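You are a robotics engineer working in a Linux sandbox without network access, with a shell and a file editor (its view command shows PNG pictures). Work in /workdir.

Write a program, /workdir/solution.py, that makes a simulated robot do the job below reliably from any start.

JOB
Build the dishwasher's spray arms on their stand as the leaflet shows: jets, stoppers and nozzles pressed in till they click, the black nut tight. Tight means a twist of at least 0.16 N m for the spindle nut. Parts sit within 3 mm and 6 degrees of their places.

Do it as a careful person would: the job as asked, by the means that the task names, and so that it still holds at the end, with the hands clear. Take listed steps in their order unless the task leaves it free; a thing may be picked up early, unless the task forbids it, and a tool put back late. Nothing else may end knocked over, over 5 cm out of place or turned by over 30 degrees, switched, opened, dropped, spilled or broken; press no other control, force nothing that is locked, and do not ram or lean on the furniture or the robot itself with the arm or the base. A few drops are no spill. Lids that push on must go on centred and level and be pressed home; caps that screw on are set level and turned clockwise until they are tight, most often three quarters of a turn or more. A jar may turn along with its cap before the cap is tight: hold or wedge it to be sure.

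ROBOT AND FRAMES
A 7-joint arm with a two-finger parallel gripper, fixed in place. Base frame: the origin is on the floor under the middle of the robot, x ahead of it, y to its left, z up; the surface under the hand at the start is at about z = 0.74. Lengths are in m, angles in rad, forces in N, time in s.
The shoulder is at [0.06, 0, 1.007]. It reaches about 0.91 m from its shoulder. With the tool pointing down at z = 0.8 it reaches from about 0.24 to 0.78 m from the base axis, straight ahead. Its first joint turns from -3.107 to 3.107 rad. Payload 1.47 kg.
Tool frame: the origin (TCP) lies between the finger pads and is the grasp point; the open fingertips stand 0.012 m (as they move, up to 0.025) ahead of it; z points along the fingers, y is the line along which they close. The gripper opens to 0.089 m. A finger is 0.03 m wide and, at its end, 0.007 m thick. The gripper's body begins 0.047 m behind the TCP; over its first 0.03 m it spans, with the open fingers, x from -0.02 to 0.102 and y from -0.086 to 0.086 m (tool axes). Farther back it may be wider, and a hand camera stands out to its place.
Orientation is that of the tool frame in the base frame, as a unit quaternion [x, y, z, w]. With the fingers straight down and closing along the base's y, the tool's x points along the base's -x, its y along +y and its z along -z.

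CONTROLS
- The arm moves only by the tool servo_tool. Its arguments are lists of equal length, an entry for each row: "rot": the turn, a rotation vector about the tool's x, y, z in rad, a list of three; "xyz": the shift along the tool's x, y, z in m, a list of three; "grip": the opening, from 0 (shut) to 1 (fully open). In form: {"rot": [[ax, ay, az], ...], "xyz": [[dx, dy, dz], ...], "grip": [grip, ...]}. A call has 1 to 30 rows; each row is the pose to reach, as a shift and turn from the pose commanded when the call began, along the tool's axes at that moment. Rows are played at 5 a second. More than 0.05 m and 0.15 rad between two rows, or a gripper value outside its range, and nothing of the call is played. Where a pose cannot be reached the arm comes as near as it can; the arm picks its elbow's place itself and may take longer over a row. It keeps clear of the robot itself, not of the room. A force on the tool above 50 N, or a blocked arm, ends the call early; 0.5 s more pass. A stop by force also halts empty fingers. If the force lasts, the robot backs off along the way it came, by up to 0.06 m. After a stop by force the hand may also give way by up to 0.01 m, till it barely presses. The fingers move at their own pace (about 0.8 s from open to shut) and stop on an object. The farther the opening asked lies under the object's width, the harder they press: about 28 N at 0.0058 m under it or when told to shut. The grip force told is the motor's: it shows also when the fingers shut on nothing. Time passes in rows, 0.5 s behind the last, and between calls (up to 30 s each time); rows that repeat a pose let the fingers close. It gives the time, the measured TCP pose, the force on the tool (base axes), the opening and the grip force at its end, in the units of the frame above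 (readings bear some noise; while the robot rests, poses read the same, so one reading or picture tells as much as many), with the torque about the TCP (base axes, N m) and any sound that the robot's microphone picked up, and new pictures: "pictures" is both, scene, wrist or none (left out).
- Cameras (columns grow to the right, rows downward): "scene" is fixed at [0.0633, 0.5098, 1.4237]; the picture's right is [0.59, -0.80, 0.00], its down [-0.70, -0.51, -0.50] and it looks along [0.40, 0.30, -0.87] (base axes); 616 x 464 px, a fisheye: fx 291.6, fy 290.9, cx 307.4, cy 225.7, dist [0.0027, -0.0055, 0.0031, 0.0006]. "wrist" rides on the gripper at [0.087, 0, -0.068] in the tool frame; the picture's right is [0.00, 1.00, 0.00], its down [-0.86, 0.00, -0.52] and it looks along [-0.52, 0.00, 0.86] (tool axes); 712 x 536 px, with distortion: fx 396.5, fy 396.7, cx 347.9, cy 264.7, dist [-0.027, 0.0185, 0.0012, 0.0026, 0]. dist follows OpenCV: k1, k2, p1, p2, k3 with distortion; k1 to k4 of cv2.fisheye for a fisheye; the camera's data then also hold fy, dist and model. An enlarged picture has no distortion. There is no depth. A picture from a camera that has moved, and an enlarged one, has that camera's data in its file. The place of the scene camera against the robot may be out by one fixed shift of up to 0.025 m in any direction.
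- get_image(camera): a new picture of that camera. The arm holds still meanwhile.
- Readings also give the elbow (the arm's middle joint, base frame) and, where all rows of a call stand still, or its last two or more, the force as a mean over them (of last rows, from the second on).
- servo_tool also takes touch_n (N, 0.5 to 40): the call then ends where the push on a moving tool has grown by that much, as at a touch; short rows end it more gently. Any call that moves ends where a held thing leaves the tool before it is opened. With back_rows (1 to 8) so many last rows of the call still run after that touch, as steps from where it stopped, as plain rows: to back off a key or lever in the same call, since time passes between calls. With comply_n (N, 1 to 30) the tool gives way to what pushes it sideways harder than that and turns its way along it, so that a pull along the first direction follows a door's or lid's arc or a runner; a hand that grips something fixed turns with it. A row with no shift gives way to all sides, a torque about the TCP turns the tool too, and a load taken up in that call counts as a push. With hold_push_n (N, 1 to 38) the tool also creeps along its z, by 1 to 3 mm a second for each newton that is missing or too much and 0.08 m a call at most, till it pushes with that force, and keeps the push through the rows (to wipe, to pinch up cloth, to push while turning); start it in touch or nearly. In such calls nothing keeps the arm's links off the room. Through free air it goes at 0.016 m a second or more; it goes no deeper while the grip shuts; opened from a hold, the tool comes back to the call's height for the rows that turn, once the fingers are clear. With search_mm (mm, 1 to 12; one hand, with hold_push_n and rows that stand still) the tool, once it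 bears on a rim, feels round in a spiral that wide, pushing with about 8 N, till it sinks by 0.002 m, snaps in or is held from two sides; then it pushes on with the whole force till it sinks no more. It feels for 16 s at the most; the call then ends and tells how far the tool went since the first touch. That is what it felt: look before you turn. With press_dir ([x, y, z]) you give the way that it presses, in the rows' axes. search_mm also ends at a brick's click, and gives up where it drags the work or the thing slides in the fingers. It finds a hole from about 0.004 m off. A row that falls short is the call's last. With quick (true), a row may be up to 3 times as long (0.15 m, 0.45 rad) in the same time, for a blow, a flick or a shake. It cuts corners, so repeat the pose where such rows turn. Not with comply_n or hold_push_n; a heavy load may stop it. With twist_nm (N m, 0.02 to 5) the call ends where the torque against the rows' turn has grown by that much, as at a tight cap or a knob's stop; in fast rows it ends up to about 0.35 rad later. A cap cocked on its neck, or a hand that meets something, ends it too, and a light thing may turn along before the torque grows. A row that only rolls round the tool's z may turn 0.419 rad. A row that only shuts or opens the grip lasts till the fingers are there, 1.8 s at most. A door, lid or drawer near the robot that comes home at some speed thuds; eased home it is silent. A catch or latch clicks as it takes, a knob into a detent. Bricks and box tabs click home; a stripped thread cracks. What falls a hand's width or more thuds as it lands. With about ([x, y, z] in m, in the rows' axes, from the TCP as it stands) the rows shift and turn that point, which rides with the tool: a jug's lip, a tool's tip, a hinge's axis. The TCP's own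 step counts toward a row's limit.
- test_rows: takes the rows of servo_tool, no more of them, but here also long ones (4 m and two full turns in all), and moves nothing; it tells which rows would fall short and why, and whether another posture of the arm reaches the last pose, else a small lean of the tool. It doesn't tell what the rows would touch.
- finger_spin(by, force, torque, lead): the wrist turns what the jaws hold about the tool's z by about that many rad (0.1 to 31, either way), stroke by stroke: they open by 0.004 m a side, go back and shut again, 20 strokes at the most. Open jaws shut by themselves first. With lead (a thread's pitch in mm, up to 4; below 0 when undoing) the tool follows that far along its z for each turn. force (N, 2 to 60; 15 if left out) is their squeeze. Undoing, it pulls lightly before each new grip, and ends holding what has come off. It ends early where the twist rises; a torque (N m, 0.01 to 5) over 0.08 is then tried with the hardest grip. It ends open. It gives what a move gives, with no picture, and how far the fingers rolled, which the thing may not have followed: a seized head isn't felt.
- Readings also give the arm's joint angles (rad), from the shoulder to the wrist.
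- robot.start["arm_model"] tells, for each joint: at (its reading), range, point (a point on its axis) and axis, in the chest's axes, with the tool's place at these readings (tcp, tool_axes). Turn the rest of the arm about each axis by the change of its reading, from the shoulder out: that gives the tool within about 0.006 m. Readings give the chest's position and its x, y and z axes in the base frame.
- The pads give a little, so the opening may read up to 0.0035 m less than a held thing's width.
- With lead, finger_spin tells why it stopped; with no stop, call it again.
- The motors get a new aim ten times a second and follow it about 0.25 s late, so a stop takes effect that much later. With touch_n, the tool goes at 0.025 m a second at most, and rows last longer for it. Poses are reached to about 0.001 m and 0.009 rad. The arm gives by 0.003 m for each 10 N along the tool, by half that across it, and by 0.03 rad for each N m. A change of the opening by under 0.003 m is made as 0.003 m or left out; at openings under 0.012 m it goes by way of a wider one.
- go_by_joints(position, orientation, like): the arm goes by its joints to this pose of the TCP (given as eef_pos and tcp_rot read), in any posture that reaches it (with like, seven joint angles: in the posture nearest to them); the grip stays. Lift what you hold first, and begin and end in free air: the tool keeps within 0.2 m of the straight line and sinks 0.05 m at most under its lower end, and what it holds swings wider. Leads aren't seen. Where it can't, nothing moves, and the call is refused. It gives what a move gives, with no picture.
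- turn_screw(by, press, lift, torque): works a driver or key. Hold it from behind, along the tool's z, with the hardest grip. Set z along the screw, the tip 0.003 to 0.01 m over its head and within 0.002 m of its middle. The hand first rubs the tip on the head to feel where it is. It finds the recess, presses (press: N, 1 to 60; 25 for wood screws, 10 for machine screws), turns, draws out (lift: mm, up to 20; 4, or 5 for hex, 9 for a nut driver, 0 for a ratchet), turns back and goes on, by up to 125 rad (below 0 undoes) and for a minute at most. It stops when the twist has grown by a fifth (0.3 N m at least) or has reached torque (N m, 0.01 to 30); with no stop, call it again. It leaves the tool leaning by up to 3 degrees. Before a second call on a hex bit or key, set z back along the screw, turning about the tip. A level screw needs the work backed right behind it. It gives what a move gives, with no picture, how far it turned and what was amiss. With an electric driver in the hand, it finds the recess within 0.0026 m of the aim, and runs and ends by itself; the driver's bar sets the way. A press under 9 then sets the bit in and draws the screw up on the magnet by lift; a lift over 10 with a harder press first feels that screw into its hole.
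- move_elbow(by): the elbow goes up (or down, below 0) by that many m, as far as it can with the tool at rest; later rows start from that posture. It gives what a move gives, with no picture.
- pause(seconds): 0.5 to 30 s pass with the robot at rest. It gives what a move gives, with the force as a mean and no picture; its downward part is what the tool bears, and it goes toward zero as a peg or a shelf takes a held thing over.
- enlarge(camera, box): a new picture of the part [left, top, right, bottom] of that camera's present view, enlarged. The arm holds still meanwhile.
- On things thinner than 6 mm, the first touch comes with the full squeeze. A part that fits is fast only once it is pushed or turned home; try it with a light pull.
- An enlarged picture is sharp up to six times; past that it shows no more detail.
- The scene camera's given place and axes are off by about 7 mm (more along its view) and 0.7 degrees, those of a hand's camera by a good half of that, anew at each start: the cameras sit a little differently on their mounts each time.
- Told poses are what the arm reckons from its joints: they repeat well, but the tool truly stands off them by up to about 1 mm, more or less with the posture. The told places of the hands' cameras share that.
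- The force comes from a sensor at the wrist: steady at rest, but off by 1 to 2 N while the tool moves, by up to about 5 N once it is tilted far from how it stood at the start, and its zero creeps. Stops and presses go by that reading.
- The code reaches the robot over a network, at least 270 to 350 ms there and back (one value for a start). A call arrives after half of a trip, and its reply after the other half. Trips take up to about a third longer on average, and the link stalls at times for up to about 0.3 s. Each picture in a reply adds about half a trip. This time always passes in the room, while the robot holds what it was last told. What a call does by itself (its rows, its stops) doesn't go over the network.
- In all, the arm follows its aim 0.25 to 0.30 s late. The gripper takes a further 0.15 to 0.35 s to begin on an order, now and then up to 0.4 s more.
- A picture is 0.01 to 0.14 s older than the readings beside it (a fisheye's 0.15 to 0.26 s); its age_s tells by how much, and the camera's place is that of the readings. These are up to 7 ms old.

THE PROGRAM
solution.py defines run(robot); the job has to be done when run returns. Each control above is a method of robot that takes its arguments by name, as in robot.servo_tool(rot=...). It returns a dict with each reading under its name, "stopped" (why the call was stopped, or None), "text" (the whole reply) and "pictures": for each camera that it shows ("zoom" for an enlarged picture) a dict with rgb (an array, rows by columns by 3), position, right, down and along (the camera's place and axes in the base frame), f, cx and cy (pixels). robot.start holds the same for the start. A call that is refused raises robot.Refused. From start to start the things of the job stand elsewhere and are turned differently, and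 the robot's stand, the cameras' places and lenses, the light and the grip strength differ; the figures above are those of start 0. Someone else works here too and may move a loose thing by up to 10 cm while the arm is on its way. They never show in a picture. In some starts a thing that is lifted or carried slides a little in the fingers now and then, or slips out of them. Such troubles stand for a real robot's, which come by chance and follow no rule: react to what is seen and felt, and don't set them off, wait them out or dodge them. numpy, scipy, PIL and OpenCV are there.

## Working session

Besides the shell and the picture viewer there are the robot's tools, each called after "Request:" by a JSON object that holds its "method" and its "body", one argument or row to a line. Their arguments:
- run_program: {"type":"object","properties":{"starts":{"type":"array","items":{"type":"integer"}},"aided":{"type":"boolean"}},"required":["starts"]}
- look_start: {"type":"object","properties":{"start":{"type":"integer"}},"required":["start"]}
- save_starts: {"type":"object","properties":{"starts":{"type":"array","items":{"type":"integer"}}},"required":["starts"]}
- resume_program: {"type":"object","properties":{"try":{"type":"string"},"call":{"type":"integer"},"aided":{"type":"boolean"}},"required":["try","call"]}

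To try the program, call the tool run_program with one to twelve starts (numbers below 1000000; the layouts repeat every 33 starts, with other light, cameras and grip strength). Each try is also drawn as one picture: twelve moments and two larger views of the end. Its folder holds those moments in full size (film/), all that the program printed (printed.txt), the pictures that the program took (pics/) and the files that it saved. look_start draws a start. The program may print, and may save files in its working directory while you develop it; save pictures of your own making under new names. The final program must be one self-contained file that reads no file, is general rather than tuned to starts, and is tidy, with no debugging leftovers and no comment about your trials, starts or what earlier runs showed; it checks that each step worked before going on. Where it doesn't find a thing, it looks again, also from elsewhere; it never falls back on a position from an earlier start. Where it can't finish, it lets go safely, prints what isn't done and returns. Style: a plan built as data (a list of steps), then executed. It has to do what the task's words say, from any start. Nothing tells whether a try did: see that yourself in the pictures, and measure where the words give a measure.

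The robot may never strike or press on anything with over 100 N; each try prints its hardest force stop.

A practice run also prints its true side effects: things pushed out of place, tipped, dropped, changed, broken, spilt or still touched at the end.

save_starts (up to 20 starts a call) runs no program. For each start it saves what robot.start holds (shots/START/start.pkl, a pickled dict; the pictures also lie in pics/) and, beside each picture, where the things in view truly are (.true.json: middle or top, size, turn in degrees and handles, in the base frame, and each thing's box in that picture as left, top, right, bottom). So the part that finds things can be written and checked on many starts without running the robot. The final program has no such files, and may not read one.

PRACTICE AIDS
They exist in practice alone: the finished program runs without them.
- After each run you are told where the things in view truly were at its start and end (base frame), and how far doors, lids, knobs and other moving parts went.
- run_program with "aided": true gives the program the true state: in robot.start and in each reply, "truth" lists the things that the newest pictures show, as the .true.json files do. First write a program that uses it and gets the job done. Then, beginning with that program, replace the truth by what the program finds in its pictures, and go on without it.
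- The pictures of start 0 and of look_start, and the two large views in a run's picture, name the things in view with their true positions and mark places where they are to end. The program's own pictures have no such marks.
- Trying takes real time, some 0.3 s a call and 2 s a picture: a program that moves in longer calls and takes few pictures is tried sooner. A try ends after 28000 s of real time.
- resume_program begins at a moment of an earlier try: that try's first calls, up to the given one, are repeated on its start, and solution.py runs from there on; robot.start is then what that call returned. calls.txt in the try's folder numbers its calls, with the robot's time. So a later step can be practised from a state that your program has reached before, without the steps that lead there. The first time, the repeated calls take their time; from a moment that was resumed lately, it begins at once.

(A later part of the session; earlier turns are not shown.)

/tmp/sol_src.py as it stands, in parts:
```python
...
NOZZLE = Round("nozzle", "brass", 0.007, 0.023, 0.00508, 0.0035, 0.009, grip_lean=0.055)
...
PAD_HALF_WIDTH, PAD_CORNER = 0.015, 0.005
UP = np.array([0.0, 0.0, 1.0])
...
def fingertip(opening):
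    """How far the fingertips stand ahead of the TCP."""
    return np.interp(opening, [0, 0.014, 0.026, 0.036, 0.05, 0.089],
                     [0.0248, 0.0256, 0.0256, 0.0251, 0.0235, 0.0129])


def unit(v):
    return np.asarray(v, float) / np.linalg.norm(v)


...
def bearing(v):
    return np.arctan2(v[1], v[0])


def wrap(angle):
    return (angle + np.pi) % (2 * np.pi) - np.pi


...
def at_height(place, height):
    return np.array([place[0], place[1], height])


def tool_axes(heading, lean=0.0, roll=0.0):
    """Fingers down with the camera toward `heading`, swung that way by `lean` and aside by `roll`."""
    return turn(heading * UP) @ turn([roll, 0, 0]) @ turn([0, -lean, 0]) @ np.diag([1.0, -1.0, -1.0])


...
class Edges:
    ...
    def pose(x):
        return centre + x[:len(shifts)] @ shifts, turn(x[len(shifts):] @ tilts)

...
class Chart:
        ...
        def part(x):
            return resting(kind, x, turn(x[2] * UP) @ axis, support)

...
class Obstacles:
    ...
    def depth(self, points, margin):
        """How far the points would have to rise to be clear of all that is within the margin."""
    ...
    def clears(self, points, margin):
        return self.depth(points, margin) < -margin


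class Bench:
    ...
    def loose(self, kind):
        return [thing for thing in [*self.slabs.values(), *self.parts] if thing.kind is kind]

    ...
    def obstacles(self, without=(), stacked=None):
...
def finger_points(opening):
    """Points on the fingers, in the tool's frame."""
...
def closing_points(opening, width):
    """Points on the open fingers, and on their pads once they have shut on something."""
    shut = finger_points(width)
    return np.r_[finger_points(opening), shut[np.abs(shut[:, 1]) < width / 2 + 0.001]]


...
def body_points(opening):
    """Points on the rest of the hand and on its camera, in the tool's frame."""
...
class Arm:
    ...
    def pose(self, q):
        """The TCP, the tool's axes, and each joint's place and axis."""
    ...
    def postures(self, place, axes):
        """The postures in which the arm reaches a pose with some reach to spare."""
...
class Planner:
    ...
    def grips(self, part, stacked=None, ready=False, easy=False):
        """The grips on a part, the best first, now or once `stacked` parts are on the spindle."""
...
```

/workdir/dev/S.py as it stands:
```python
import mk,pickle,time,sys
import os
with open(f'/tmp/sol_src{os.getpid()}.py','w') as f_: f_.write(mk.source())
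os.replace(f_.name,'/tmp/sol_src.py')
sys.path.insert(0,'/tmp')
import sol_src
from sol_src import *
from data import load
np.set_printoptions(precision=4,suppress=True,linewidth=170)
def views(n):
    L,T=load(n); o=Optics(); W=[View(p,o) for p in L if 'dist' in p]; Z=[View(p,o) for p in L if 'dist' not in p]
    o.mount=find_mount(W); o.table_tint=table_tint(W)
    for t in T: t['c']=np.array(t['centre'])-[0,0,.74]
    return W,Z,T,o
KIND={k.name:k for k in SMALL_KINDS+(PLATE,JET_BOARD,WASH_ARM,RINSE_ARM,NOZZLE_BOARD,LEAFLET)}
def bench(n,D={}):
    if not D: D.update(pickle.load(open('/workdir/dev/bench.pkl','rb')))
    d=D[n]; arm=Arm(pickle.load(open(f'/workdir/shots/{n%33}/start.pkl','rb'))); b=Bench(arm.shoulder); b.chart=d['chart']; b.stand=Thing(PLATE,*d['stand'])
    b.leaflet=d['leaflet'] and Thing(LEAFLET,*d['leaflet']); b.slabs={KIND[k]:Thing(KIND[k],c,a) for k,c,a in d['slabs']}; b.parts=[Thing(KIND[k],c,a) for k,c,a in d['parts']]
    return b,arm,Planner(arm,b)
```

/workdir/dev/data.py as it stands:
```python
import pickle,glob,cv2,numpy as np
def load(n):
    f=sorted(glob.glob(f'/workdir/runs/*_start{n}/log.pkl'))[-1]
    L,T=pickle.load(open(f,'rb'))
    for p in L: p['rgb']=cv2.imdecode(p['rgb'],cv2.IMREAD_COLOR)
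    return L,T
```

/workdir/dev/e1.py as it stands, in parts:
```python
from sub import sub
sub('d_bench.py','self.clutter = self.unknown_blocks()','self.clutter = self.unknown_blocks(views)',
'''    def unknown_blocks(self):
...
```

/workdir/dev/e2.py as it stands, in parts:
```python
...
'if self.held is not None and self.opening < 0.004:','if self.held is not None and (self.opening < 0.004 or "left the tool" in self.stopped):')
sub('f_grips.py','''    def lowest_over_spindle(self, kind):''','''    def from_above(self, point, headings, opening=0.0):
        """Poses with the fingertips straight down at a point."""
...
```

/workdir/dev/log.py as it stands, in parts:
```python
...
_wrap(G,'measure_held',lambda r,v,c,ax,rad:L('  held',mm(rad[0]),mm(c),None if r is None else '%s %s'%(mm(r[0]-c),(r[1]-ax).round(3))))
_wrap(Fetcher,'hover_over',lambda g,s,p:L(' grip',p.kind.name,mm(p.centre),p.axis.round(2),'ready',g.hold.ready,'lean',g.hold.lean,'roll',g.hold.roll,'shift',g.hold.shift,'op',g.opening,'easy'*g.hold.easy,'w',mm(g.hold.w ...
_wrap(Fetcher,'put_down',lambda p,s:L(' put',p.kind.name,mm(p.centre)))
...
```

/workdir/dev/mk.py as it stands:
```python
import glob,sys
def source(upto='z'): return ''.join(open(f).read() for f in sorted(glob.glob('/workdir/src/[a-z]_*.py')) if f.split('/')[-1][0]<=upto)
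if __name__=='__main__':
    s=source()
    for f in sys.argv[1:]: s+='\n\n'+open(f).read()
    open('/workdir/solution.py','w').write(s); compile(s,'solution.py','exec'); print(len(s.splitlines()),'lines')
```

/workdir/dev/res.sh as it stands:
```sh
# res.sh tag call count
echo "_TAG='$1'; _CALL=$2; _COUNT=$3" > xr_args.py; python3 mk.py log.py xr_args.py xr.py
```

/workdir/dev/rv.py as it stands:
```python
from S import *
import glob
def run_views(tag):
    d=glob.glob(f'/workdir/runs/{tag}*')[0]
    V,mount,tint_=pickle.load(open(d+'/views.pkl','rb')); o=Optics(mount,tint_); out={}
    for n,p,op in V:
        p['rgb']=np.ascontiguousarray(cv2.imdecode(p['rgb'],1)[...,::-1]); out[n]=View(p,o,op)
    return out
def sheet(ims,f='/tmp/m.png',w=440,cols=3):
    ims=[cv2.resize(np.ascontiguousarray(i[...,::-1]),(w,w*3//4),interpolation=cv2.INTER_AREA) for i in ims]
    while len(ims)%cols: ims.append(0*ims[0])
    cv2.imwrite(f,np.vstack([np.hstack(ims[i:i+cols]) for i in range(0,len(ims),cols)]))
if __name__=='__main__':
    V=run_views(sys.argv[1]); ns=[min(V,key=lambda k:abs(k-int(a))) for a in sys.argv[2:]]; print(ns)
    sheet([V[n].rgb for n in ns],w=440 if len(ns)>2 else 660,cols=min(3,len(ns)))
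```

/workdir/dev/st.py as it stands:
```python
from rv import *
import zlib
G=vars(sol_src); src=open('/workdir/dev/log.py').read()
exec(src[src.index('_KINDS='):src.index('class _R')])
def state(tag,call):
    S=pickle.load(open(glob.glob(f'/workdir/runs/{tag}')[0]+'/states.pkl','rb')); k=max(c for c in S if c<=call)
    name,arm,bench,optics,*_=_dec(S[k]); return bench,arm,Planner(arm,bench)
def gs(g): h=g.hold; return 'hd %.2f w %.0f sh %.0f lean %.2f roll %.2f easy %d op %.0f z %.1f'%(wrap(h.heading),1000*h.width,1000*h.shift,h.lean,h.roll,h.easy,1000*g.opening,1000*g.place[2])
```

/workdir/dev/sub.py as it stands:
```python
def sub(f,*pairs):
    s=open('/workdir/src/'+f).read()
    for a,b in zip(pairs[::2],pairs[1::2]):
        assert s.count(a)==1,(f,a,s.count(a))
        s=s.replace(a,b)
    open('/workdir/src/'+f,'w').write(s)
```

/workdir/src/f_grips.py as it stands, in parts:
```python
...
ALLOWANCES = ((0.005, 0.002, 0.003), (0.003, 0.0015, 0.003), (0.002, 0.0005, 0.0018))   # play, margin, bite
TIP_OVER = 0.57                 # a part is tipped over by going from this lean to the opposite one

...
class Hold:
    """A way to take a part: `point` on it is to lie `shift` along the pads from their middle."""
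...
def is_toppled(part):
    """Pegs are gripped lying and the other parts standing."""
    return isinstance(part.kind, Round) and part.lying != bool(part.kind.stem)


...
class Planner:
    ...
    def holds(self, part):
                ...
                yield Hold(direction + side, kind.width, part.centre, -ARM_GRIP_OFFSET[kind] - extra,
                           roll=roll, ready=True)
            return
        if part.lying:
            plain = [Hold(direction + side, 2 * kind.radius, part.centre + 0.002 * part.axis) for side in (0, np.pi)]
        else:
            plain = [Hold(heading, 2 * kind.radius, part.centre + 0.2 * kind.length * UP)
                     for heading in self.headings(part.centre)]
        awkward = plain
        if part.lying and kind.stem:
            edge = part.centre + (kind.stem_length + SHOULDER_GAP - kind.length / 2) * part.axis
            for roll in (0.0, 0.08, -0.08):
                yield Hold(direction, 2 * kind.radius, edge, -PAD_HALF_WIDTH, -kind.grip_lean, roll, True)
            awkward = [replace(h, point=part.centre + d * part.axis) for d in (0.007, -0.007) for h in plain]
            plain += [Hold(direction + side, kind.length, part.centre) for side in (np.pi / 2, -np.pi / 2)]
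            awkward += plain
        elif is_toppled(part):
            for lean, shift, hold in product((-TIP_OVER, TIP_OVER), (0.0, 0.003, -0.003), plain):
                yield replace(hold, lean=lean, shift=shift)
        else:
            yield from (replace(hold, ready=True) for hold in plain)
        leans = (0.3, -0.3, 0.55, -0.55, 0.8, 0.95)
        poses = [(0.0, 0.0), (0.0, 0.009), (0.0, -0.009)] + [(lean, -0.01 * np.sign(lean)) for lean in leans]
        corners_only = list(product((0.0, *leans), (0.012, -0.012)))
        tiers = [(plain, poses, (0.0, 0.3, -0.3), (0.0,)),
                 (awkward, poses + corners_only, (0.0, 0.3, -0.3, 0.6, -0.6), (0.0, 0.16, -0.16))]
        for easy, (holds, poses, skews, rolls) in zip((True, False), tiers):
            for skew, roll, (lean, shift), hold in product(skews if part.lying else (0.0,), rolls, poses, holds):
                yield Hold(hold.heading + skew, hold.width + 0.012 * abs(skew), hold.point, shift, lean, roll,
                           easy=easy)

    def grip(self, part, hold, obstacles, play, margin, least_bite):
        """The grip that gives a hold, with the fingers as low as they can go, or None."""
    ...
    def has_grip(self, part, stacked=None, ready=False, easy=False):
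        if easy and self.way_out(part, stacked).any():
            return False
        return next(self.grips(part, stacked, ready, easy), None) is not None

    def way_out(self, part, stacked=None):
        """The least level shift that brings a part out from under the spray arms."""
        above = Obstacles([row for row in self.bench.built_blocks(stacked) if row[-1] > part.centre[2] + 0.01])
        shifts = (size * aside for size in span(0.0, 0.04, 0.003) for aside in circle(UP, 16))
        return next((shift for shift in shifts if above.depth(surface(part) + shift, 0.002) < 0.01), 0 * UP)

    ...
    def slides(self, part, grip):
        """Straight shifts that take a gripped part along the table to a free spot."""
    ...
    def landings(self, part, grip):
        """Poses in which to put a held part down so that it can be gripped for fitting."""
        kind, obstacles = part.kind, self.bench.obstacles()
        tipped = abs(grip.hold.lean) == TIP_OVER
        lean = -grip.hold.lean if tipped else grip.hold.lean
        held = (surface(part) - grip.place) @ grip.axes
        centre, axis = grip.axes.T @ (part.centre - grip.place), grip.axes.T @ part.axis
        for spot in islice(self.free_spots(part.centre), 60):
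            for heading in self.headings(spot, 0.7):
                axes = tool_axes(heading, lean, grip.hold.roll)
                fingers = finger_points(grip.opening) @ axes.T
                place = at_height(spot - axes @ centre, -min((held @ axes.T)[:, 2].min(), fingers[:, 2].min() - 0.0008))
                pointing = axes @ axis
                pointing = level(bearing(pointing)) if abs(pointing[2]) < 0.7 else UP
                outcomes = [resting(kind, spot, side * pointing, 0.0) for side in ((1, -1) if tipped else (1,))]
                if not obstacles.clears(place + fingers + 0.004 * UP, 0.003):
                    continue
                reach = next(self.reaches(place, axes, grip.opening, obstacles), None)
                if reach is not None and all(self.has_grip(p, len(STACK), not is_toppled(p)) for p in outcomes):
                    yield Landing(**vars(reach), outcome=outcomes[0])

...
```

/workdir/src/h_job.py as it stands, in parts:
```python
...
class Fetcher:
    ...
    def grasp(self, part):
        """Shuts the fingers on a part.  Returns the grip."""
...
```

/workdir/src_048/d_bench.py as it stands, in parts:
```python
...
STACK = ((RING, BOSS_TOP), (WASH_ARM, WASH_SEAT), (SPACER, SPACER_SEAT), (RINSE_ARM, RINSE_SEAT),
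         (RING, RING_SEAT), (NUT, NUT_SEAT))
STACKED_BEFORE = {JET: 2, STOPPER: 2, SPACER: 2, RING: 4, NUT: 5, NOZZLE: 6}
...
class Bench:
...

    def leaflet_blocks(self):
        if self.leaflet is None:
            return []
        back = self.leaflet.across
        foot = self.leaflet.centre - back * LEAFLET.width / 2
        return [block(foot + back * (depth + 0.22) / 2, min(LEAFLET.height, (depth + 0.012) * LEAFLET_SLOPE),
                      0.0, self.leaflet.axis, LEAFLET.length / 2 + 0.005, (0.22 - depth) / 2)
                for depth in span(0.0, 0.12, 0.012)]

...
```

View /tmp/m.png

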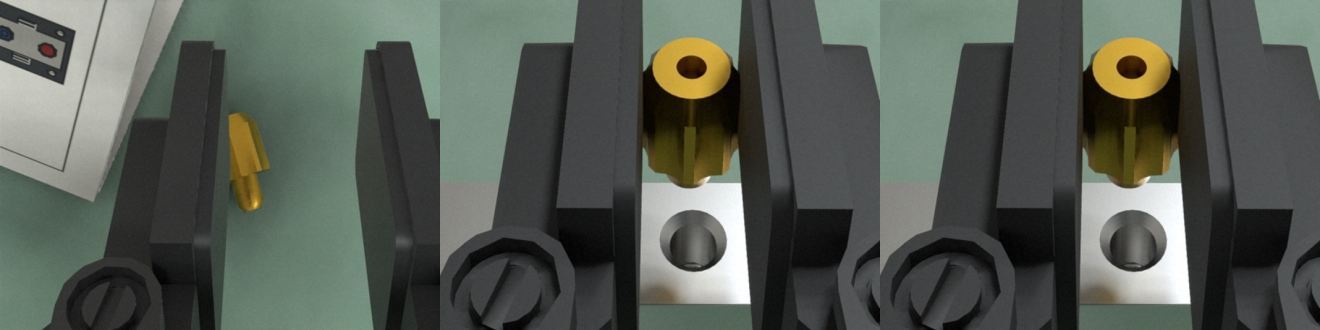

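```bash
cd /workdir/dev; export OMP_NUM_THREADS=1; cat syn.py; python3 - <<'E'
from st import *
b,arm,pl=state('048_start109',859)
print(arm.limits.round(2))
for e in (0.0,0.2,0.3,0.4,0.5,0.6,0.75,1.0):
    for w in (0.0,0.7):
        t,a,j,_=arm.pose(np.array([0,1.2,0,e,0,w,0.])); print(e,w,np.linalg.norm(t-0.247*a[:,2]-arm.shoulder).round(3),np.linalg.norm(t-arm.shoulder).round(3),end=' | ')
    print()
p=max(b.loose(NOZZLE),key=lambda p:p.centre[1])
p.centre=np.array([0.8465,0.2336,0.0067]); p.axis=unit([0.1,1,0])
for g in islice(pl.grips(p),40): print(gs(g),'d',round((g.hold.point-p.centre)@p.axis,4),g.posture.round(2))
E
```

```text
from S import *
import collections
def pool():
    P=[]
    for n in range(33,66):
        b,arm,pl=bench(n)
        for p in b.parts:
            o=p.centre-b.stand.centre; P.append((p.kind,o@b.stand.axis,o@b.stand.across,p.lying))
    return P
def sample(b,P,rng):
    while True:
        kind,u,v,lying=P[rng.integers(len(P))]
        if kind.stem and not lying: continue
        c=b.stand.centre+(u+rng.normal(0,.02))*b.stand.axis+(v+rng.normal(0,.02))*b.stand.across
        if not b.on_table(c,0.012): continue
        sup=max([0.0]+[s.kind.height for s in [b.stand,*b.slabs.values()] if covers(s,c,-0.001)])
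        if sup>0.009: continue
        p=resting(kind,c,level(rng.uniform(0,7)) if lying else UP,sup)
        rows=[r for r in b.obstacles().rows]
        ob=Obstacles(rows)
        if ob.depth(np.concatenate(shells(kind,p.centre,p.axis))+0.001*UP,0.001)<0: return p
if __name__=='__main__':
    P=pool(); rng=np.random.default_rng(0); C=collections.Counter(); hard=[]; t=time.time()
    for n in range(33,66):
        b,arm,pl=bench(n); b.parts=[]
        for i in range(40):
            p=sample(b,P,rng); b.parts=[p]; g=next(pl.grips(p),None); b.parts=[]
            k='none' if g is None else 'easy' if g.hold.easy else 'hard'; C[k]+=1
            if k!='easy':
                o=p.centre-b.stand.centre; hard.append((n,k,p.kind.name,p.centre,p.axis))
                print(n,k,p.kind.name,'uv',np.round([o@b.stand.axis,o@b.stand.across,p.centre[2]],3),'R',round(apart(p.centre,arm.shoulder),3),'leaf',round(float(Obstacles(b.leaflet_blocks()).distances(p.centre[None]).min()),3),flush=True)
    print(C,time.time()-t); pickle.dump(hard,open('hard.pkl','wb'))
[[-3.05  3.05]
 [-2.02  2.06]
 [-3.05  3.05]
 [-0.05  3.16]
 [-3.05  3.05]
 [-1.66  3.11]
 [-3.05  3.05]]
0.0 0.0 0.643 0.888 | 0.0 0.7 0.689 0.876 | 
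0.2 0.0 0.66 0.901 | 0.2 0.7 0.703 0.878 | 
0.3 0.0 0.665 0.905 | 0.3 0.7 0.708 0.876 | 
0.4 0.0 0.669 0.906 | 0.4 0.7 0.711 0.872 | 
0.5 0.0 0.672 0.906 | 0.5 0.7 0.712 0.865 | 
0.6 0.0 0.673 0.904 | 0.6 0.7 0.711 0.857 | 
0.75 0.0 0.671 0.897 | 0.75 0.7 0.707 0.842 | 
1.0 0.0 0.659 0.875 | 1.0 0.7 0.691 0.807 | 
hd 0.87 w 21 sh -10 lean 0.80 roll 0.00 easy 0 op 25 z 29.5 d -0.007 [ 0.21  1.07 -0.    1.04  0.96  0.57 -1.38]
hd 0.87 w 21 sh -10 lean 0.95 roll 0.00 easy 0 op 25 z 26.9 d -0.007 [ 0.2   1.05 -0.    1.11  1.33  0.55 -1.72]
hd 0.87 w 21 sh -12 lean 0.80 roll 0.00 easy 0 op 25 z 29.5 d -0.007 [ 0.21  1.08 -0.    1.03  0.96  0.57 -1.38]
hd 0.87 w 21 sh -12 lean 0.95 roll 0.00 easy 0 op 25 z 26.9 d -0.007 [ 0.2   1.06 -0.    1.11  1.32  0.55 -1.72]
hd 0.87 w 21 sh -10 lean 0.80 roll 0.16 easy 0 op 25 z 31.0 d -0.007 [ 0.16  1.16 -0.    0.87  0.93  0.76 -1.24]
hd 0.87 w 21 sh -10 lean 0.95 roll 0.16 easy 0 op 25 z 29.7 d -0.007 [ 0.15  1.1   0.    1.01  1.25  0.69 -1.52]
```

```bash
cd /workdir/dev; python3 - <<'E'
from sub import sub
sub('f_grips.py','''            for skew, roll, (lean, shift), hold in product(skews if part.lying else (0.0,), rolls, poses, holds):
''','''            for roll, skew, (lean, shift), hold in product(rolls, skews if part.lying else (0.0,), poses, holds):
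''')
E
sh res.sh 048_start109 859 1
```

```text
2384 lines
```

Request:
{"method": "resume_program", "body": {
  "try": "048_start109",
  "call": 859
}}

```text
start 109: the program ran to its end; ended at 1829 s after 91 calls; force stops 0; side effects: none; picture: runs/051_start109/film.png
truly, at the start (base frame, m): bearing ring middle [0.703, -0.153, 0.744], turned -133.0 degrees; wash arm middle [0.554, 0.313, 0.749], turned -46.0 degrees; spacer middle [0.766, 0.007, 0.753], turned -151.0 degrees; rinse arm middle [0.415, 0.126, 0.748], turned -50.0 degrees; bearing ring middle [0.835, 0.008, 0.744], turned -45.0 degrees; wash jet middle [0.302, 0.446, 0.758], turned 62.0 degrees; wash jet middle [0.5, 0.194, 0.756], turned 172.0 degrees; wash jet middle [0.44, 0.519, 0.748], turned -109.0 degrees; wash jet middle [0.418, 0.567, 0.748], turned -121.0 degrees; wash jet middle [0.258, 0.589, 0.748], turned 66.0 degrees; wash jet middle [0.412, 0.305, 0.756], turned -57.0 degrees; flush stopper middle [0.138, 0.352, 0.748], turned -23.0 degrees; flush stopper middle [0.386, 0.204, 0.749], turned 23.0 degrees; rinse nozzle middle [0.769, 0.095, 0.747], turned 58.0 degrees; rinse nozzle middle [0.842, 0.124, 0.747], turned 160.0 degrees; rinse nozzle middle [0.846, 0.233, 0.747], turned 85.0 degrees
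truly, at the end (base frame, m): bearing ring middle [0.453, 0.241, 0.844], turned -90.0 degrees; wash arm middle [0.453, 0.241, 0.788], turned 135.0 degrees; spacer middle [0.453, 0.24, 0.81], turned -117.0 degrees; rinse arm middle [0.453, 0.241, 0.831], turned -134.0 degrees; wash jet middle [0.361, 0.332, 0.801], turned 156.0 degrees; wash jet middle [0.417, 0.276, 0.801], turned 118.0 degrees; wash jet middle [0.545, 0.149, 0.801], turned -106.0 degrees; wash jet middle [0.488, 0.205, 0.801], turned -105.0 degrees; wash jet middle [0.389, 0.304, 0.801], turned 76.0 degrees; wash jet middle [0.517, 0.177, 0.801], turned -56.0 degrees; flush stopper middle [0.332, 0.361, 0.801], turned 179.0 degrees; flush stopper middle [0.573, 0.121, 0.801], turned 86.0 degrees; rinse nozzle middle [0.496, 0.285, 0.844], turned 150.0 degrees; rinse nozzle middle [0.368, 0.154, 0.841], turned 147.0 degrees; rinse nozzle middle [0.86, 0.239, 0.747], turned -49.0 degrees; rinse nozzle middle [0.41, 0.196, 0.842], turned 134.0 degrees
press a nozzle into the rinse arm at -0.122 m: the fingers missed the nozzle
```

```bash
cd /workdir/dev; sed -n 1,26p ../runs/051_start109/log.txt | cut -c1-170
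```

```text
859 STEP press a nozzle into the rinse arm at -0.122 m 0s
865   rinse 0.012
868   refit nozzle [846.7 233.6   6.7] [-0.1 -0.4  0. ] -0.01 [0.92]
872   refit nozzle [846.6 233.1   6.7] [-0.1  0.4  0. ] -0.01 [0.91]
873  grip nozzle [846.5 233.5   6.7] [0.1 1.  0. ] ready False lean 0.8 roll 0.0 shift -0.01 op 0.025  w 21.2
874     mv [841.1 220.3  29. ] d [ 0.3 -0.3  0.8] F [-0.7  0.1  1.9] T [-0.04  0.06  0.02] o 25.2 
875     mv [840.7 220.1  28.5] d [-0.1 -0.5  0.3] F [-0.8 -0.4  2.3] T [-0.05  0.13  0.05] o 0.0 
876 MISHAP the fingers missed the nozzle [840.7 220.5  29. ]
881   rinse 0.012
891  survey ['jet board', 'nozzle board'] True 0 {'jet': 0, 'stopper': 0, 'nozzle': 2, 'spacer': 0, 'bearing ring': 0, 'spindle nut': 0}
893   rinse 0.012
896   refit nozzle [842.2 125.6   6.7] [-0.2 -0.3  0. ] 0.02 [0.92]
899   refit nozzle [842.1 125.3   6.7] [-0.3 -0.6  0. ] -0.0 [0.94]
900  grip nozzle [841.8 124.7   6.7] [-0.94  0.33  0.  ] ready False lean 0.55 roll 0.0 shift -0.01 op 0.024 easy w 14.0
901     mv [838.  126.   30.2] d [ 0.2 -0.1  1. ] F [0.5 0.  1.5] T [-0.08  0.05 -0.04] o 24.0 
902     mv [837.9 124.9  29.8] d [ 0.1 -1.2  0.6] F [ 0.1 -1.6  2.9] T [-0.09  0.09 -0.04] o 14.0 
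903     mv [837.3 126.3  89.2] d [-0.5  0.2 -0. ] F [-0.1  0.  -0.3] T [-0.06  0.04 -0.05] o 14.0 
907     mv [697.  122.5  29.7] d [0.  0.  0.2] F [0.3 0.6 0.6] T [-0.11  0.08 -0.08] o 14.0 touch
910  put nozzle [700.  120.    6.7]
914   refit nozzle [701.5 123.1   6.7] [ 0.  -0.4  0. ] -0.01 [0.9]
918   refit nozzle [701.5 122.7   6.7] [ 1.2 -1.1  0. ] -0.01 [0.92]
919  grip nozzle [702.7 121.6   6.7] [-0.86  0.5   0.  ] ready True lean -0.055 roll 0.0 shift -0.015 op 0.024 easy w 14.0
920     mv [687.8 129.9  26.9] d [-0.5 -0.1 -0.3] F [0.  0.4 0. ] T [-0.08  0.12  0.  ] o 23.6 
921     mv [687.9 130.   27.2] d [-0.4  0.   0. ] F [-0.1  0.5  0. ] T [-0.09  0.11  0.  ] o 13.6 
922     mv [688.3 130.   86.9] d [-0.   0.  -0.3] F [-0.1  0.5 -0.1] T [-0.11  0.1  -0.02] o 13.6 
927   fixposture [ 0.23  0.04 -0.44  0.02  0.27 -0.09 -0.13] [-0.1 -0.3  0.5]
```

```bash
cd /workdir/dev; export OMP_NUM_THREADS=1; cat S.py; timeout 560 python3 syn.py
```

```text
import mk,pickle,time,sys
import os
with open(f'/tmp/sol_src{os.getpid()}.py','w') as f_: f_.write(mk.source())
os.replace(f_.name,'/tmp/sol_src.py')
sys.path.insert(0,'/tmp')
import sol_src
from sol_src import *
from data import load
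np.set_printoptions(precision=4,suppress=True,linewidth=170)
def views(n):
    L,T=load(n); o=Optics(); W=[View(p,o) for p in L if 'dist' in p]; Z=[View(p,o) for p in L if 'dist' not in p]
    o.mount=find_mount(W); o.table_tint=table_tint(W)
    for t in T: t['c']=np.array(t['centre'])-[0,0,.74]
    return W,Z,T,o
KIND={k.name:k for k in SMALL_KINDS+(PLATE,JET_BOARD,WASH_ARM,RINSE_ARM,NOZZLE_BOARD,LEAFLET)}
def bench(n,D={}):
    if not D: D.update(pickle.load(open('/workdir/dev/bench.pkl','rb')))
    d=D[n]; arm=Arm(pickle.load(open(f'/workdir/shots/{n%33}/start.pkl','rb'))); b=Bench(arm.shoulder); b.chart=d['chart']; b.stand=Thing(PLATE,*d['stand'])
    b.leaflet=d['leaflet'] and Thing(LEAFLET,*d['leaflet']); b.slabs={KIND[k]:Thing(KIND[k],c,a) for k,c,a in d['slabs']}; b.parts=[Thing(KIND[k],c,a) for k,c,a in d['parts']]
    return b,arm,Planner(arm,b)
37 none spindle nut uv [0.276 0.359 0.01 ] R 0.872 leaf 0.085
40 hard nozzle uv [0.272 0.271 0.007] R 0.791 leaf 0.073
40 hard nozzle uv [ 0.026 -0.156  0.007] R 0.304 leaf 0.396
42 none nozzle uv [0.277 0.222 0.007] R 0.749 leaf 0.012
43 hard stopper uv [-0.247 -0.099  0.008] R 0.376 leaf 0.335
44 hard stopper uv [-0.208  0.165  0.008] R 0.727 leaf 0.077
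47 hard jet uv [-0.033  0.152  0.008] R 0.601 leaf 0.032
47 hard jet uv [-0.204 -0.161  0.008] R 0.324 leaf 0.367
53 hard jet uv [-0.205  0.129  0.008] R 0.629 leaf 0.04
54 hard nozzle uv [0.291 0.289 0.007] R 0.837 leaf 0.038
57 none bearing ring uv [0.34  0.239 0.004] R 0.88 leaf 0.206
58 none jet uv [-0.333  0.137  0.008] R 0.888 leaf 0.131
58 hard stopper uv [-0.02  -0.147  0.008] R 0.466 leaf 0.363
58 none jet uv [-0.286  0.213  0.008] R 0.904 leaf 0.049
58 none stopper uv [-0.22   0.204  0.008] R 0.853 leaf 0.047
58 none jet uv [-0.229  0.212  0.008] R 0.865 leaf 0.041
58 none stopper uv [-0.413  0.18   0.008] R 0.977 leaf 0.125
63 none nozzle uv [0.298 0.312 0.007] R 0.882 leaf 0.053
63 hard nozzle uv [ 0.168 -0.005  0.015] R 0.54 leaf 0.223
Counter({'easy': 1301, 'hard': 10, 'none': 9}) 29.08497977256775
```

```bash
cd /workdir/dev; export OMP_NUM_THREADS=1; grep -o "leaflet middle[^;]*" ../runs/0*_start{10,43,76,109}/printed.txt 2>/dev/null | head -3; python3 - <<'E'
from st import *
import json
for f in glob.glob('/workdir/shots/10/pics/*scene.true.json'):
    for t in json.load(open(f)) if isinstance(json.load(open(f)),list) else json.load(open(f))['things']:
        if 'leaflet' in str(t) or 'nozzle' in str(t): print(t)
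b,arm,pl=state('048_start109',859)
p=max(b.loose(NOZZLE),key=lambda p:p.centre[1])
p.centre=np.array([0.8465,0.2336,0.0067]); p.axis=unit([0.1,1,0])
L=b.leaflet; o=p.centre-L.centre; print('leaflet',L.centre,np.degrees(bearing(L.axis)),'along',o@L.axis,'behind foot',o@L.across+0.04)
ob=b.obstacles([p])
for hd in np.arange(-0.4,1.7,0.15):
    row=''
    for lean in (0.3,0.45,0.55,0.7,0.8,0.95,1.1,1.25):
        sk=wrap(hd-bearing(p.axis)); w=23*abs(np.sin(sk))+14*abs(np.cos(sk))*0.75
        w=max(w,14)/1000; op=round(w+0.004,3)
        axes=tool_axes(hd,lean); place=p.centre+0.002*p.axis-axes@[-0.01,0,fingertip(op)-PAD_CORNER]
        lift=ob.depth(place+closing_points(op,round(w,3))@axes.T,0.0005); l0=-(place+closing_points(op,round(w,3))@axes.T)[:,2].min()
        place=place+(l0+0.001)*UP
        row+=' '+('F' if lift>l0+1e-4 else '-')+('B' if not ob.clears(place+body_points(op)@axes.T,0.004) else '-')+('R' if next(arm.postures(place,axes),None) is None else '-')
    print('%5.2f'%hd,row)
E
```

```text
{'name': 'rinse nozzle', 'centre': [0.769, 0.095, 0.747], 'size': [0.014, 0.014, 0.023], 'yaw': 58.0, 'tilt': 90, 'foot_top_z': [0.74, 0.754]}
{'name': 'rinse nozzle', 'centre': [0.842, 0.124, 0.747], 'size': [0.014, 0.014, 0.023], 'yaw': 160.0, 'tilt': 90, 'foot_top_z': [0.74, 0.754]}
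{'name': 'rinse nozzle', 'centre': [0.846, 0.233, 0.747], 'size': [0.014, 0.014, 0.023], 'yaw': 85.0, 'tilt': 90, 'foot_top_z': [0.74, 0.754]}
leaflet [0.6803 0.4068 0.135 ] -42.75747630016905 along 0.23964413482658828 behind foot 0.025625275568410155
-0.40  FBR FBR FBR FBR FB- FB- FB- FB-
-0.25  FBR FBR FBR FB- FB- FB- FB- FB-
-0.10  FBR FBR FB- FB- FB- FB- FB- FB-
 0.05  FBR FBR FB- FB- FB- FB- FB- FB-
 0.20  FBR FBR FB- FB- FB- FB- FB- FB-
 0.35  FBR FBR FB- FB- FB- FB- FB- FBR
 0.50  FBR FBR FB- FB- FB- FB- FB- FB-
 0.65  FBR FBR FB- FB- F-- F-- F-- FB-
 0.80  FBR FBR FBR F-- F-- F-- F-- FB-
 0.95  FBR FBR FBR FB- F-- F-- F-- FB-
 1.10  FBR FBR FBR FBR F-R F-- F-- FB-
 1.25  FBR FBR FBR FBR F-R F-R --R -BR
 1.40  FBR FBR FBR FBR F-R F-R -BR -BR
 1.55  FBR FBR FBR FBR F-R F-R -BR -BR
 1.70  FBR FBR FBR FBR F-R F-R -BR -BR
```

```bash
cd /workdir/dev; export OMP_NUM_THREADS=1; python3 - <<'E'
from st import *
import json
tr={}
for f in glob.glob('/workdir/shots/*/pics/*.true.json'):
    J=json.load(open(f)); J=J if isinstance(J,list) else J['things']
    for t in J:
        if 'leaflet' in t['name']: tr[int(f.split('/')[3])%33]=t
print(len(tr),list(tr.values())[0])
for d in sorted(glob.glob('/workdir/runs/04[148]_*')):
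    n=int(d.split('start')[1])%33
    if n in tr:
        b,_,_=state(os.path.basename(d),60); L=b.leaflet; t=tr[n]; o=L.centre-t['centre']
        print(n,np.round([1000*o@L.axis,1000*o@L.across,(np.degrees(bearing(L.axis))-t['yaw']+90)%180-90],1),end='; ')
E
```

```text
2 {'name': 'leaflet', 'centre': [0.516, 0.56, 0.873], 'size': [0.42, 0.193, 0.265], 'yaw': -45.0, 'tilt': 0, 'foot_top_z': [0.74, 1.005], 'box': [303, 221, 416, 324]}
20 [ -0.8 -60.2   0.6]; 4 [ -1.9 -59.7   0.1]; 
```

```bash
cd /workdir/dev; export OMP_NUM_THREADS=1; grep -n "ready\|easy" ../src/*.py | grep -v '"""' | cut -c1-170
```

```text
../src/f_grips.py:31:    ready: bool = False         # whether the part can be fitted straight from this hold
../src/f_grips.py:32:    easy: bool = True
../src/f_grips.py:108:                           roll=roll, ready=True)
../src/f_grips.py:127:            yield from (replace(hold, ready=True) for hold in plain)
../src/f_grips.py:133:        for easy, (holds, poses, skews, rolls) in zip((True, False), tiers):
../src/f_grips.py:136:                           easy=easy)
../src/f_grips.py:146:        if hold.ready:
../src/f_grips.py:153:    def grips(self, part, stacked=None, ready=False, easy=False):
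../src/f_grips.py:156:        for (is_ready, is_easy), holds in groupby(self.holds(part), lambda hold: (hold.ready, hold.easy)):
../src/f_grips.py:157:            if is_ready < ready or is_easy < easy:
../src/f_grips.py:164:    def has_grip(self, part, stacked=None, ready=False, easy=False):
../src/f_grips.py:165:        if easy and self.way_out(part, stacked).any():
../src/f_grips.py:167:        return next(self.grips(part, stacked, ready, easy), None) is not None
../src/h_job.py:107:        return self.choose(parts, lambda part: not self.planner.has_grip(part, ready=True))
../src/h_job.py:166:                if (grip.hold.ready >= came_by.hold.ready and np.abs(grip.posture - came_by.posture).max() < 0.3
../src/h_job.py:193:        if hand.opening < 0.004 or (grip.hold.ready and not -0.004 < hand.opening - grip.hold.width < 0.003):
../src/h_job.py:231:        shift = None if held.grip.hold.easy else next(self.planner.slides(held.part, held.grip), None)
../src/h_job.py:255:            if self.grasp(part).hold.ready:
../src/h_job.py:267:                       and self.tries(part) < 4 and not planner.has_grip(part, STACKED_BEFORE[part.kind], easy=True)]
../src/h_job.py:270:            part = self.review(self.choose(covered, lambda part: not planner.has_grip(part, easy=True)))
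```

```bash
cd /workdir/dev; export OMP_NUM_THREADS=1; python3 - <<'E'
from sub import sub
sub('f_grips.py','''    ready: bool = False         # whether the part can be fitted straight from this hold
    easy: bool = True
''','''    rank: int = EASY
''','''TIP_OVER = 0.57 ''','''READY, EASY, AWKWARD, BY_STEM = range(4)    # ranks of holds; a part is fitted straight from a ready one
TIP_OVER = 0.57 ''','''roll=roll, ready=True)''','''roll=roll, rank=READY)''',
'''        awkward = plain
        if part.lying and kind.stem:''','''        awkward, by_stem = plain, []
        if part.lying and kind.stem:''',
'''-kind.grip_lean, roll, True)
            awkward = [replace(h, point=part.centre + d * part.axis) for d in (0.007, -0.007) for h in plain]
''','''-kind.grip_lean, roll, READY)
            awkward, by_stem = ([replace(hold, point=part.centre + along * part.axis) for hold in plain]
                                for along in (0.007, -0.007))
''','''(replace(hold, ready=True) for hold in plain)''','''(replace(hold, rank=READY) for hold in plain)''',
'''        corners_only = list(product((0.0, *leans), (0.012, -0.012)))
        tiers = [(plain, poses, (0.0, 0.3, -0.3), (0.0,)),
                 (awkward, poses + corners_only, (0.0, 0.3, -0.3, 0.6, -0.6), (0.0, 0.16, -0.16))]
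        for easy, (holds, poses, skews, rolls) in zip((True, False), tiers):
            for roll, skew, (lean, shift), hold in product(rolls, skews if part.lying else (0.0,), poses, holds):
                yield Hold(hold.heading + skew, hold.width + 0.012 * abs(skew), hold.point, shift, lean, roll,
                           easy=easy)
''','''        skews = (0.0, 0.3, -0.3, 0.6, -0.6) if part.lying else (0.0,)
        usual = (0.0,), skews[:3], poses
        strained = (0.0, 0.16, -0.16), skews, poses + list(product((0.0, *leans), (0.012, -0.012)))
        for rank, ways, holds in ((EASY, usual, plain), (AWKWARD, strained, awkward), (BY_STEM, strained, by_stem)):
            for roll, skew, (lean, shift), hold in product(*ways, holds):
                yield Hold(hold.heading + skew, hold.width + 0.012 * abs(skew), hold.point, shift, lean, roll, rank)
''','''        if hold.ready:
''','''        if hold.rank == READY:
''','''stacked=None, ready=False, easy=False):
        """The grips''','''stacked=None, worst=BY_STEM):
        """The grips''','''        for (is_ready, is_easy), holds in groupby(self.holds(part), lambda hold: (hold.ready, hold.easy)):
            if is_ready < ready or is_easy < easy:
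''','''        for rank, holds in groupby(self.holds(part), lambda hold: hold.rank):
            if rank > worst:
''','''    def has_grip(self, part, stacked=None, ready=False, easy=False):
        if easy and self.way_out(part, stacked).any():
            return False
        return next(self.grips(part, stacked, ready, easy), None) is not None
''','''    def has_grip(self, part, stacked=None, worst=BY_STEM):
        return any(self.grips(part, stacked, worst))

    def is_handy(self, part, stacked=None):
        return not self.way_out(part, stacked).any() and self.has_grip(part, stacked, EASY)
''','''                if reach is not None and all(self.has_grip(p, len(STACK), not is_toppled(p)) for p in outcomes):
''','''                if reach and all(self.has_grip(p, len(STACK), EASY if is_toppled(p) else READY) for p in outcomes):
''')
sub('h_job.py','has_grip(part, ready=True)','has_grip(part, worst=READY)',
'grip.hold.ready >= came_by.hold.ready and','grip.hold.rank <= came_by.hold.rank and',
'''        if hand.opening < 0.004 or (grip.hold.ready and not -0.004 < hand.opening - grip.hold.width < 0.003):
''','''        if hand.opening < 0.004 or (grip.hold.rank == READY and not -0.004 < hand.opening - grip.hold.width < 0.003):
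''','''        shift = None if held.grip.hold.easy else next(self.planner.slides(held.part, held.grip), None)
''','''        shift = next(self.planner.slides(held.part, held.grip), None) if held.grip.hold.rank > EASY else None
''','self.grasp(part).hold.ready:','self.grasp(part).hold.rank == READY:',
'not planner.has_grip(part, STACKED_BEFORE[part.kind], easy=True)]','not planner.is_handy(part, STACKED_BEFORE[part.kind])]',
'not planner.has_grip(part, easy=True)))','not planner.is_handy(part)))')
sub('d_bench.py','LEAFLET.length / 2 + 0.005,','LEAFLET.length / 2 + 0.001,')
E
sed -i "s/'ready',g.hold.ready,/'rank',g.hold.rank,/; s/'easy'\*g.hold.easy,//" log.py; sed -i "s/easy %d/rank %d/; s/h.easy/h.rank/" st.py; sed -i "s/'easy' if g.hold.easy else 'hard'/'easy' if g.hold.rank<=EASY else 'hard' if g.hold.rank==AWKWARD else 'stem'/" syn.py; grep -n "ready\|easy" sm.py | head -3; python3 - <<'E'
from st import *
b,arm,pl=state('048_start109',859)
p=max(b.loose(NOZZLE),key=lambda p:p.centre[1])
for c in ([0.8465,0.2336,0.0067],[0.8462,0.2362,0.0067],[0.847,0.232,0.0067]):
    p.centre=np.array(c); p.axis=unit([0.1,1,0]); print(c)
    for g in islice(pl.grips(p),4): print(gs(g),'d',round((g.hold.point-p.centre)@p.axis,4),g.posture.round(2))
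E
timeout 560 python3 syn.py | tail -1
```

```text
[0.8465, 0.2336, 0.0067]
hd 0.87 w 21 sh -10 lean 0.80 roll 0.16 rank 2 op 25 z 31.0 d 0.002 [ 0.17  1.17 -0.    0.85  0.92  0.76 -1.21]
hd 0.87 w 21 sh -10 lean 0.95 roll 0.16 rank 2 op 25 z 29.7 d 0.002 [ 0.17  1.11  0.    1.    1.24  0.68 -1.51]
hd 0.87 w 21 sh -10 lean 0.80 roll 0.00 rank 3 op 31 z 29.3 d -0.007 [ 0.21  1.07 -0.    1.04  0.96  0.57 -1.38]
hd 0.87 w 21 sh -10 lean 0.95 roll 0.00 rank 3 op 31 z 26.9 d -0.007 [ 0.2   1.05 -0.    1.11  1.32  0.55 -1.72]
[0.8462, 0.2362, 0.0067]
hd 0.87 w 21 sh -10 lean 0.80 roll 0.00 rank 3 op 27 z 29.4 d -0.007 [ 0.21  1.07 -0.    1.04  0.96  0.57 -1.38]
hd 0.87 w 21 sh -10 lean 0.95 roll 0.00 rank 3 op 27 z 26.9 d -0.007 [ 0.2   1.05 -0.    1.11  1.33  0.55 -1.72]
hd 0.87 w 21 sh -12 lean 0.80 roll 0.00 rank 3 op 27 z 29.4 d -0.007 [ 0.21  1.08 -0.    1.03  0.96  0.57 -1.37]
hd 0.87 w 21 sh -12 lean 0.95 roll 0.00 rank 3 op 27 z 26.9 d -0.007 [ 0.2   1.06 -0.    1.1   1.32  0.55 -1.71]
[0.847, 0.232, 0.0067]
hd 0.87 w 21 sh -10 lean 0.95 roll 0.00 rank 2 op 25 z 26.9 d 0.002 [ 0.21  1.06  0.    1.09  1.32  0.54 -1.7 ]
hd 0.87 w 21 sh -12 lean 0.95 roll 0.00 rank 2 op 25 z 29.6 d 0.002 [ 0.21  1.06 -0.    1.09  1.31  0.55 -1.69]
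hd 0.87 w 21 sh -10 lean 0.80 roll 0.16 rank 2 op 25 z 31.0 d 0.002 [ 0.17  1.18 -0.    0.84  0.92  0.76 -1.22]
hd 0.87 w 21 sh -10 lean 0.95 roll 0.16 rank 2 op 25 z 29.7 d 0.002 [ 0.16  1.12  0.    0.99  1.24  0.69 -1.51]
Counter({'easy': 1296, 'hard': 14, 'none': 10}) 36.92536807060242
```

```bash
cd /workdir/dev; export OMP_NUM_THREADS=1; python3 - <<'E'
from st import *
b,arm,pl=state('048_start109',859)
p=max(b.loose(NOZZLE),key=lambda p:p.centre[1])
p.centre=np.array([0.8465,0.2336,0.0067]); p.axis=unit([0.1,1,0])
L=b.leaflet; foot=at_height(L.centre-0.04*L.across,0)
for sk,lean in ((-.6,0.7),(-.6,0.8),(-.6,.95),(-.45,.8),(-.45,.95),(-.45,1.1),(-.3,.95),(-.3,1.1),(-.75,.8)):
    hd=bearing(p.axis)+sk; w=0.014+0.012*abs(sk); op=round(w+0.004,3)
    axes=tool_axes(hd,lean); place=p.centre+0.004*p.axis-axes@[-0.01,0,fingertip(op)-PAD_CORNER]
    P=place+finger_points(op)@axes.T; l=0.001-P[:,2].min(); P[:,2]+=l; place[2]+=l
    u=(P-foot)@L.axis; v=(P-foot)@L.across
    ins=(P[:,2]<2.2*(v-0.0035)); ins2=(P[:,2]<2.2*(v+0.012))
    print(sk,lean,'side gap true %.1f'%(1000*(u[ins].min()-0.21)),'model %.1f'%(1000*(u[ins2].min()-0.211)),'reach',next(arm.postures(place,axes),None) is not None,'body',b.obstacles([p]).clears(place+body_points(op)@axes.T,0.004))
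E
python3 - <<'E'
from rv import *
V=run_views('048_start109'); sheet([V[867].rgb,V[872].rgb],w=660,cols=2)
E
```

```text
-0.6 0.7 side gap true -0.2 model -4.1 reach True body True
-0.6 0.8 side gap true -0.1 model -3.9 reach True body True
-0.6 0.95 side gap true 0.0 model -3.6 reach True body True
-0.45 0.8 side gap true 0.1 model -1.3 reach True body True
-0.45 0.95 side gap true 0.7 model -0.3 reach True body True
-0.45 1.1 side gap true 1.3 model 0.3 reach True body True
-0.3 0.95 side gap true 1.4 model 0.4 reach False body True
-0.3 1.1 side gap true 2.4 model 1.4 reach False body True
-0.75 0.8 side gap true -2.3 model -7.8 reach True body True
```

```bash
cd /workdir/dev; export OMP_NUM_THREADS=1; python3 - <<'E'
from sub import sub
sub('d_bench.py','LEAFLET.length / 2 + 0.001,','LEAFLET.length / 2 - 0.002,','''    def leaflet_blocks(self):
''','''    def leaflet_blocks(self):
        """The leaflet as a stair, a little short: a finger may brush past its ends."""
''')
sub('f_grips.py','(0.0, 0.3, -0.3, 0.6, -0.6) if part.lying','(0.0, 0.3, -0.3, 0.45, -0.45, 0.6, -0.6) if part.lying')
E
python3 - <<'E'
from st import *
b,arm,pl=state('048_start109',859)
p=max(b.loose(NOZZLE),key=lambda p:p.centre[1])
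for c in ([0.8465,0.2336,0.0067],[0.8462,0.2362,0.0067],[0.847,0.232,0.0067]):
    p.centre=np.array(c); p.axis=unit([0.1,1,0]); print(c)
    for g in islice(pl.grips(p),3): print(gs(g),'d',round((g.hold.point-p.centre)@p.axis,4),g.posture.round(2))
E
sh res.sh 048_start109 859 1
```

```text
[0.8465, 0.2336, 0.0067]
hd 1.02 w 19 sh -10 lean 0.80 roll 0.00 rank 2 op 25 z 28.2 d 0.002 [ 0.18  1.17 -0.    0.86  0.91  0.75 -1.42]
hd 1.02 w 19 sh -10 lean 0.95 roll 0.00 rank 2 op 25 z 26.9 d 0.002 [ 0.16  1.13  0.    0.97  1.21  0.72 -1.7 ]
hd 1.02 w 19 sh -12 lean 0.80 roll 0.00 rank 2 op 25 z 28.2 d 0.002 [ 0.18  1.17 -0.    0.85  0.91  0.75 -1.42]
[0.8462, 0.2362, 0.0067]
hd 1.02 w 19 sh -10 lean 0.80 roll 0.00 rank 2 op 23 z 28.2 d 0.002 [ 0.18  1.17 -0.    0.86  0.91  0.74 -1.42]
hd 1.02 w 19 sh -10 lean 0.95 roll 0.00 rank 2 op 23 z 26.9 d 0.002 [ 0.16  1.13  0.    0.96  1.21  0.72 -1.69]
hd 1.02 w 19 sh -12 lean 0.80 roll 0.00 rank 2 op 23 z 28.2 d 0.002 [ 0.18  1.18 -0.    0.85  0.91  0.75 -1.42]
[0.847, 0.232, 0.0067]
hd 1.02 w 19 sh -10 lean 0.95 roll 0.00 rank 2 op 29 z 26.9 d 0.002 [ 0.16  1.14  0.    0.96  1.2   0.72 -1.69]
hd 1.02 w 19 sh -12 lean 0.95 roll 0.00 rank 2 op 29 z 26.9 d 0.002 [ 0.16  1.14  0.    0.96  1.2   0.72 -1.69]
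hd 1.02 w 19 sh -10 lean 0.80 roll 0.00 rank 2 op 25 z 28.2 d 0.002 [ 0.17  1.17 -0.    0.86  0.91  0.75 -1.43]
2386 lines
```

Request:
{"method": "resume_program", "body": {
  "try": "048_start109",
  "call": 859
}}

```text
start 109: the program ran to its end; ended at 1777 s after 57 calls; force stops 0; side effects: none; picture: runs/052_start109/film.png
truly, at the start (base frame, m): bearing ring middle [0.703, -0.153, 0.744], turned -133.0 degrees; wash arm middle [0.554, 0.313, 0.749], turned -46.0 degrees; spacer middle [0.766, 0.007, 0.753], turned -151.0 degrees; rinse arm middle [0.415, 0.126, 0.748], turned -50.0 degrees; bearing ring middle [0.835, 0.008, 0.744], turned -45.0 degrees; wash jet middle [0.302, 0.446, 0.758], turned 62.0 degrees; wash jet middle [0.5, 0.194, 0.756], turned 172.0 degrees; wash jet middle [0.44, 0.519, 0.748], turned -109.0 degrees; wash jet middle [0.418, 0.567, 0.748], turned -121.0 degrees; wash jet middle [0.258, 0.589, 0.748], turned 66.0 degrees; wash jet middle [0.412, 0.305, 0.756], turned -57.0 degrees; flush stopper middle [0.138, 0.352, 0.748], turned -23.0 degrees; flush stopper middle [0.386, 0.204, 0.749], turned 23.0 degrees; rinse nozzle middle [0.769, 0.095, 0.747], turned 58.0 degrees; rinse nozzle middle [0.842, 0.124, 0.747], turned 160.0 degrees; rinse nozzle middle [0.846, 0.233, 0.747], turned 85.0 degrees
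truly, at the end (base frame, m): bearing ring middle [0.453, 0.241, 0.844], turned -90.0 degrees; wash arm middle [0.453, 0.241, 0.788], turned 135.0 degrees; spacer middle [0.453, 0.24, 0.81], turned -117.0 degrees; rinse arm middle [0.453, 0.241, 0.831], turned -134.0 degrees; wash jet middle [0.361, 0.333, 0.801], turned 156.0 degrees; wash jet middle [0.417, 0.276, 0.801], turned 118.0 degrees; wash jet middle [0.545, 0.149, 0.801], turned -106.0 degrees; wash jet middle [0.488, 0.205, 0.801], turned -105.0 degrees; wash jet middle [0.389, 0.304, 0.801], turned 76.0 degrees; wash jet middle [0.517, 0.177, 0.801], turned -56.0 degrees; flush stopper middle [0.332, 0.361, 0.801], turned 179.0 degrees; flush stopper middle [0.573, 0.121, 0.801], turned 86.0 degrees; rinse nozzle middle [0.495, 0.285, 0.845], turned 151.0 degrees; rinse nozzle middle [0.842, 0.124, 0.747], turned 160.0 degrees; rinse nozzle middle [0.368, 0.153, 0.839], turned 148.0 degrees; rinse nozzle middle [0.41, 0.196, 0.841], turned 134.0 degrees
```

```bash
cd /workdir/dev; sed -n 1,22p ../runs/052_start109/log.txt | cut -c1-170
```

```text
859 STEP press a nozzle into the rinse arm at -0.122 m 0s
865   rinse 0.012
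868   refit nozzle [846.7 233.6   6.7] [-0.1 -0.4  0. ] -0.01 [0.92]
871   refit nozzle [846.6 233.1   6.7] [ 0.  -0.2  0. ] -0.0 [0.92]
872  grip nozzle [846.6 232.9   6.7] [0.09 1.   0.  ] rank 2 lean 0.8 roll 0.0 shift -0.01 op 0.025 w 19.4
873     mv [843.3 228.3  28.9] d [0.5 0.1 0.7] F [0.6 0.4 1.3] T [-0.01  0.05  0.07] o 25.6 
874     mv [843.5 228.2  29. ] d [ 0.7 -0.   0.8] F [0.1 0.  2.8] T [0.01 0.08 0.06] o 17.6 
876     mv [696.1  75.4  29. ] d [-0.1  0.1 -0.2] F [0.2 0.1 0.4] T [-0.02  0.11  0.07] o 17.6 
883   refit nozzle [699.3  80.6   7.5] [ 1.6 -1.  -0.8] -0.02 [0.91]
886   refit nozzle [700.9  79.5   6.7] [ 0.2 -1.8  0. ] -0.02 [0.93]
887  grip nozzle [701.1  77.7   6.7] [0.13 0.99 0.  ] rank 0 lean -0.055 roll 0.0 shift -0.015 op 0.024 w 14.0
888     mv [703.6  94.6  27.4] d [0.4 0.4 0.2] F [ 0.1 -0.2 -0.1] T [-0.07  0.15 -0.01] o 24.0 
889     mv [703.6  94.6  27.5] d [0.4 0.4 0.3] F [-0.1 -0.3  0. ] T [-0.04  0.1  -0.01] o 13.6 
890     mv [703.1  94.   87.3] d [-0.1 -0.2  0.1] F [0.1 0.  0. ] T [-0.08  0.15 -0.02] o 13.6 
894   fixposture [ 0.28  0.05 -0.52  0.03  0.32 -0.14 -0.13] [0.1 0.2 0.6]
900   rim 5.0 [368.4 151.3  99. ] [-0.1  2.9  0. ]
902   rim 5.0 [368.3 154.2  99. ] [ 0.3 -0.1  0. ]
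902   held 5.1 [-4.   0.  20.7] [ 0.3  0.1 -0.7] [0.    0.004 0.007]
904     mv [356.8 170.9 130.8] d [-0.4  0.1 -0.1] F [-0.1  0.1 -0.1] T [-0.09 -0.08 -0.13] o 13.6 
905     mv [357.2 170.7 119.1] d [ 0.  -0.1  1.6] F [-0.8 -0.4  6.6] T [-0.15 -0.14 -0.14] o 13.6 
906     mv [351.3 166.5 117.8] d [1.2 2.8 1.3] F [4.1 3.7 3.4] T [-0.02 -0.23 -0.04] o 13.6 
907     mv [352.8 166.3 116.6] d [-0.2 -0.3  1.1] F [-1.  -1.1  4.9] T [-0.14 -0.09 -0.19] o 13.6 
```

```bash
cd /workdir/dev; python3 mk.py log.py; rm -rf ../src_053; cp -r ../src ../src_053
```

```text
2370 lines
```

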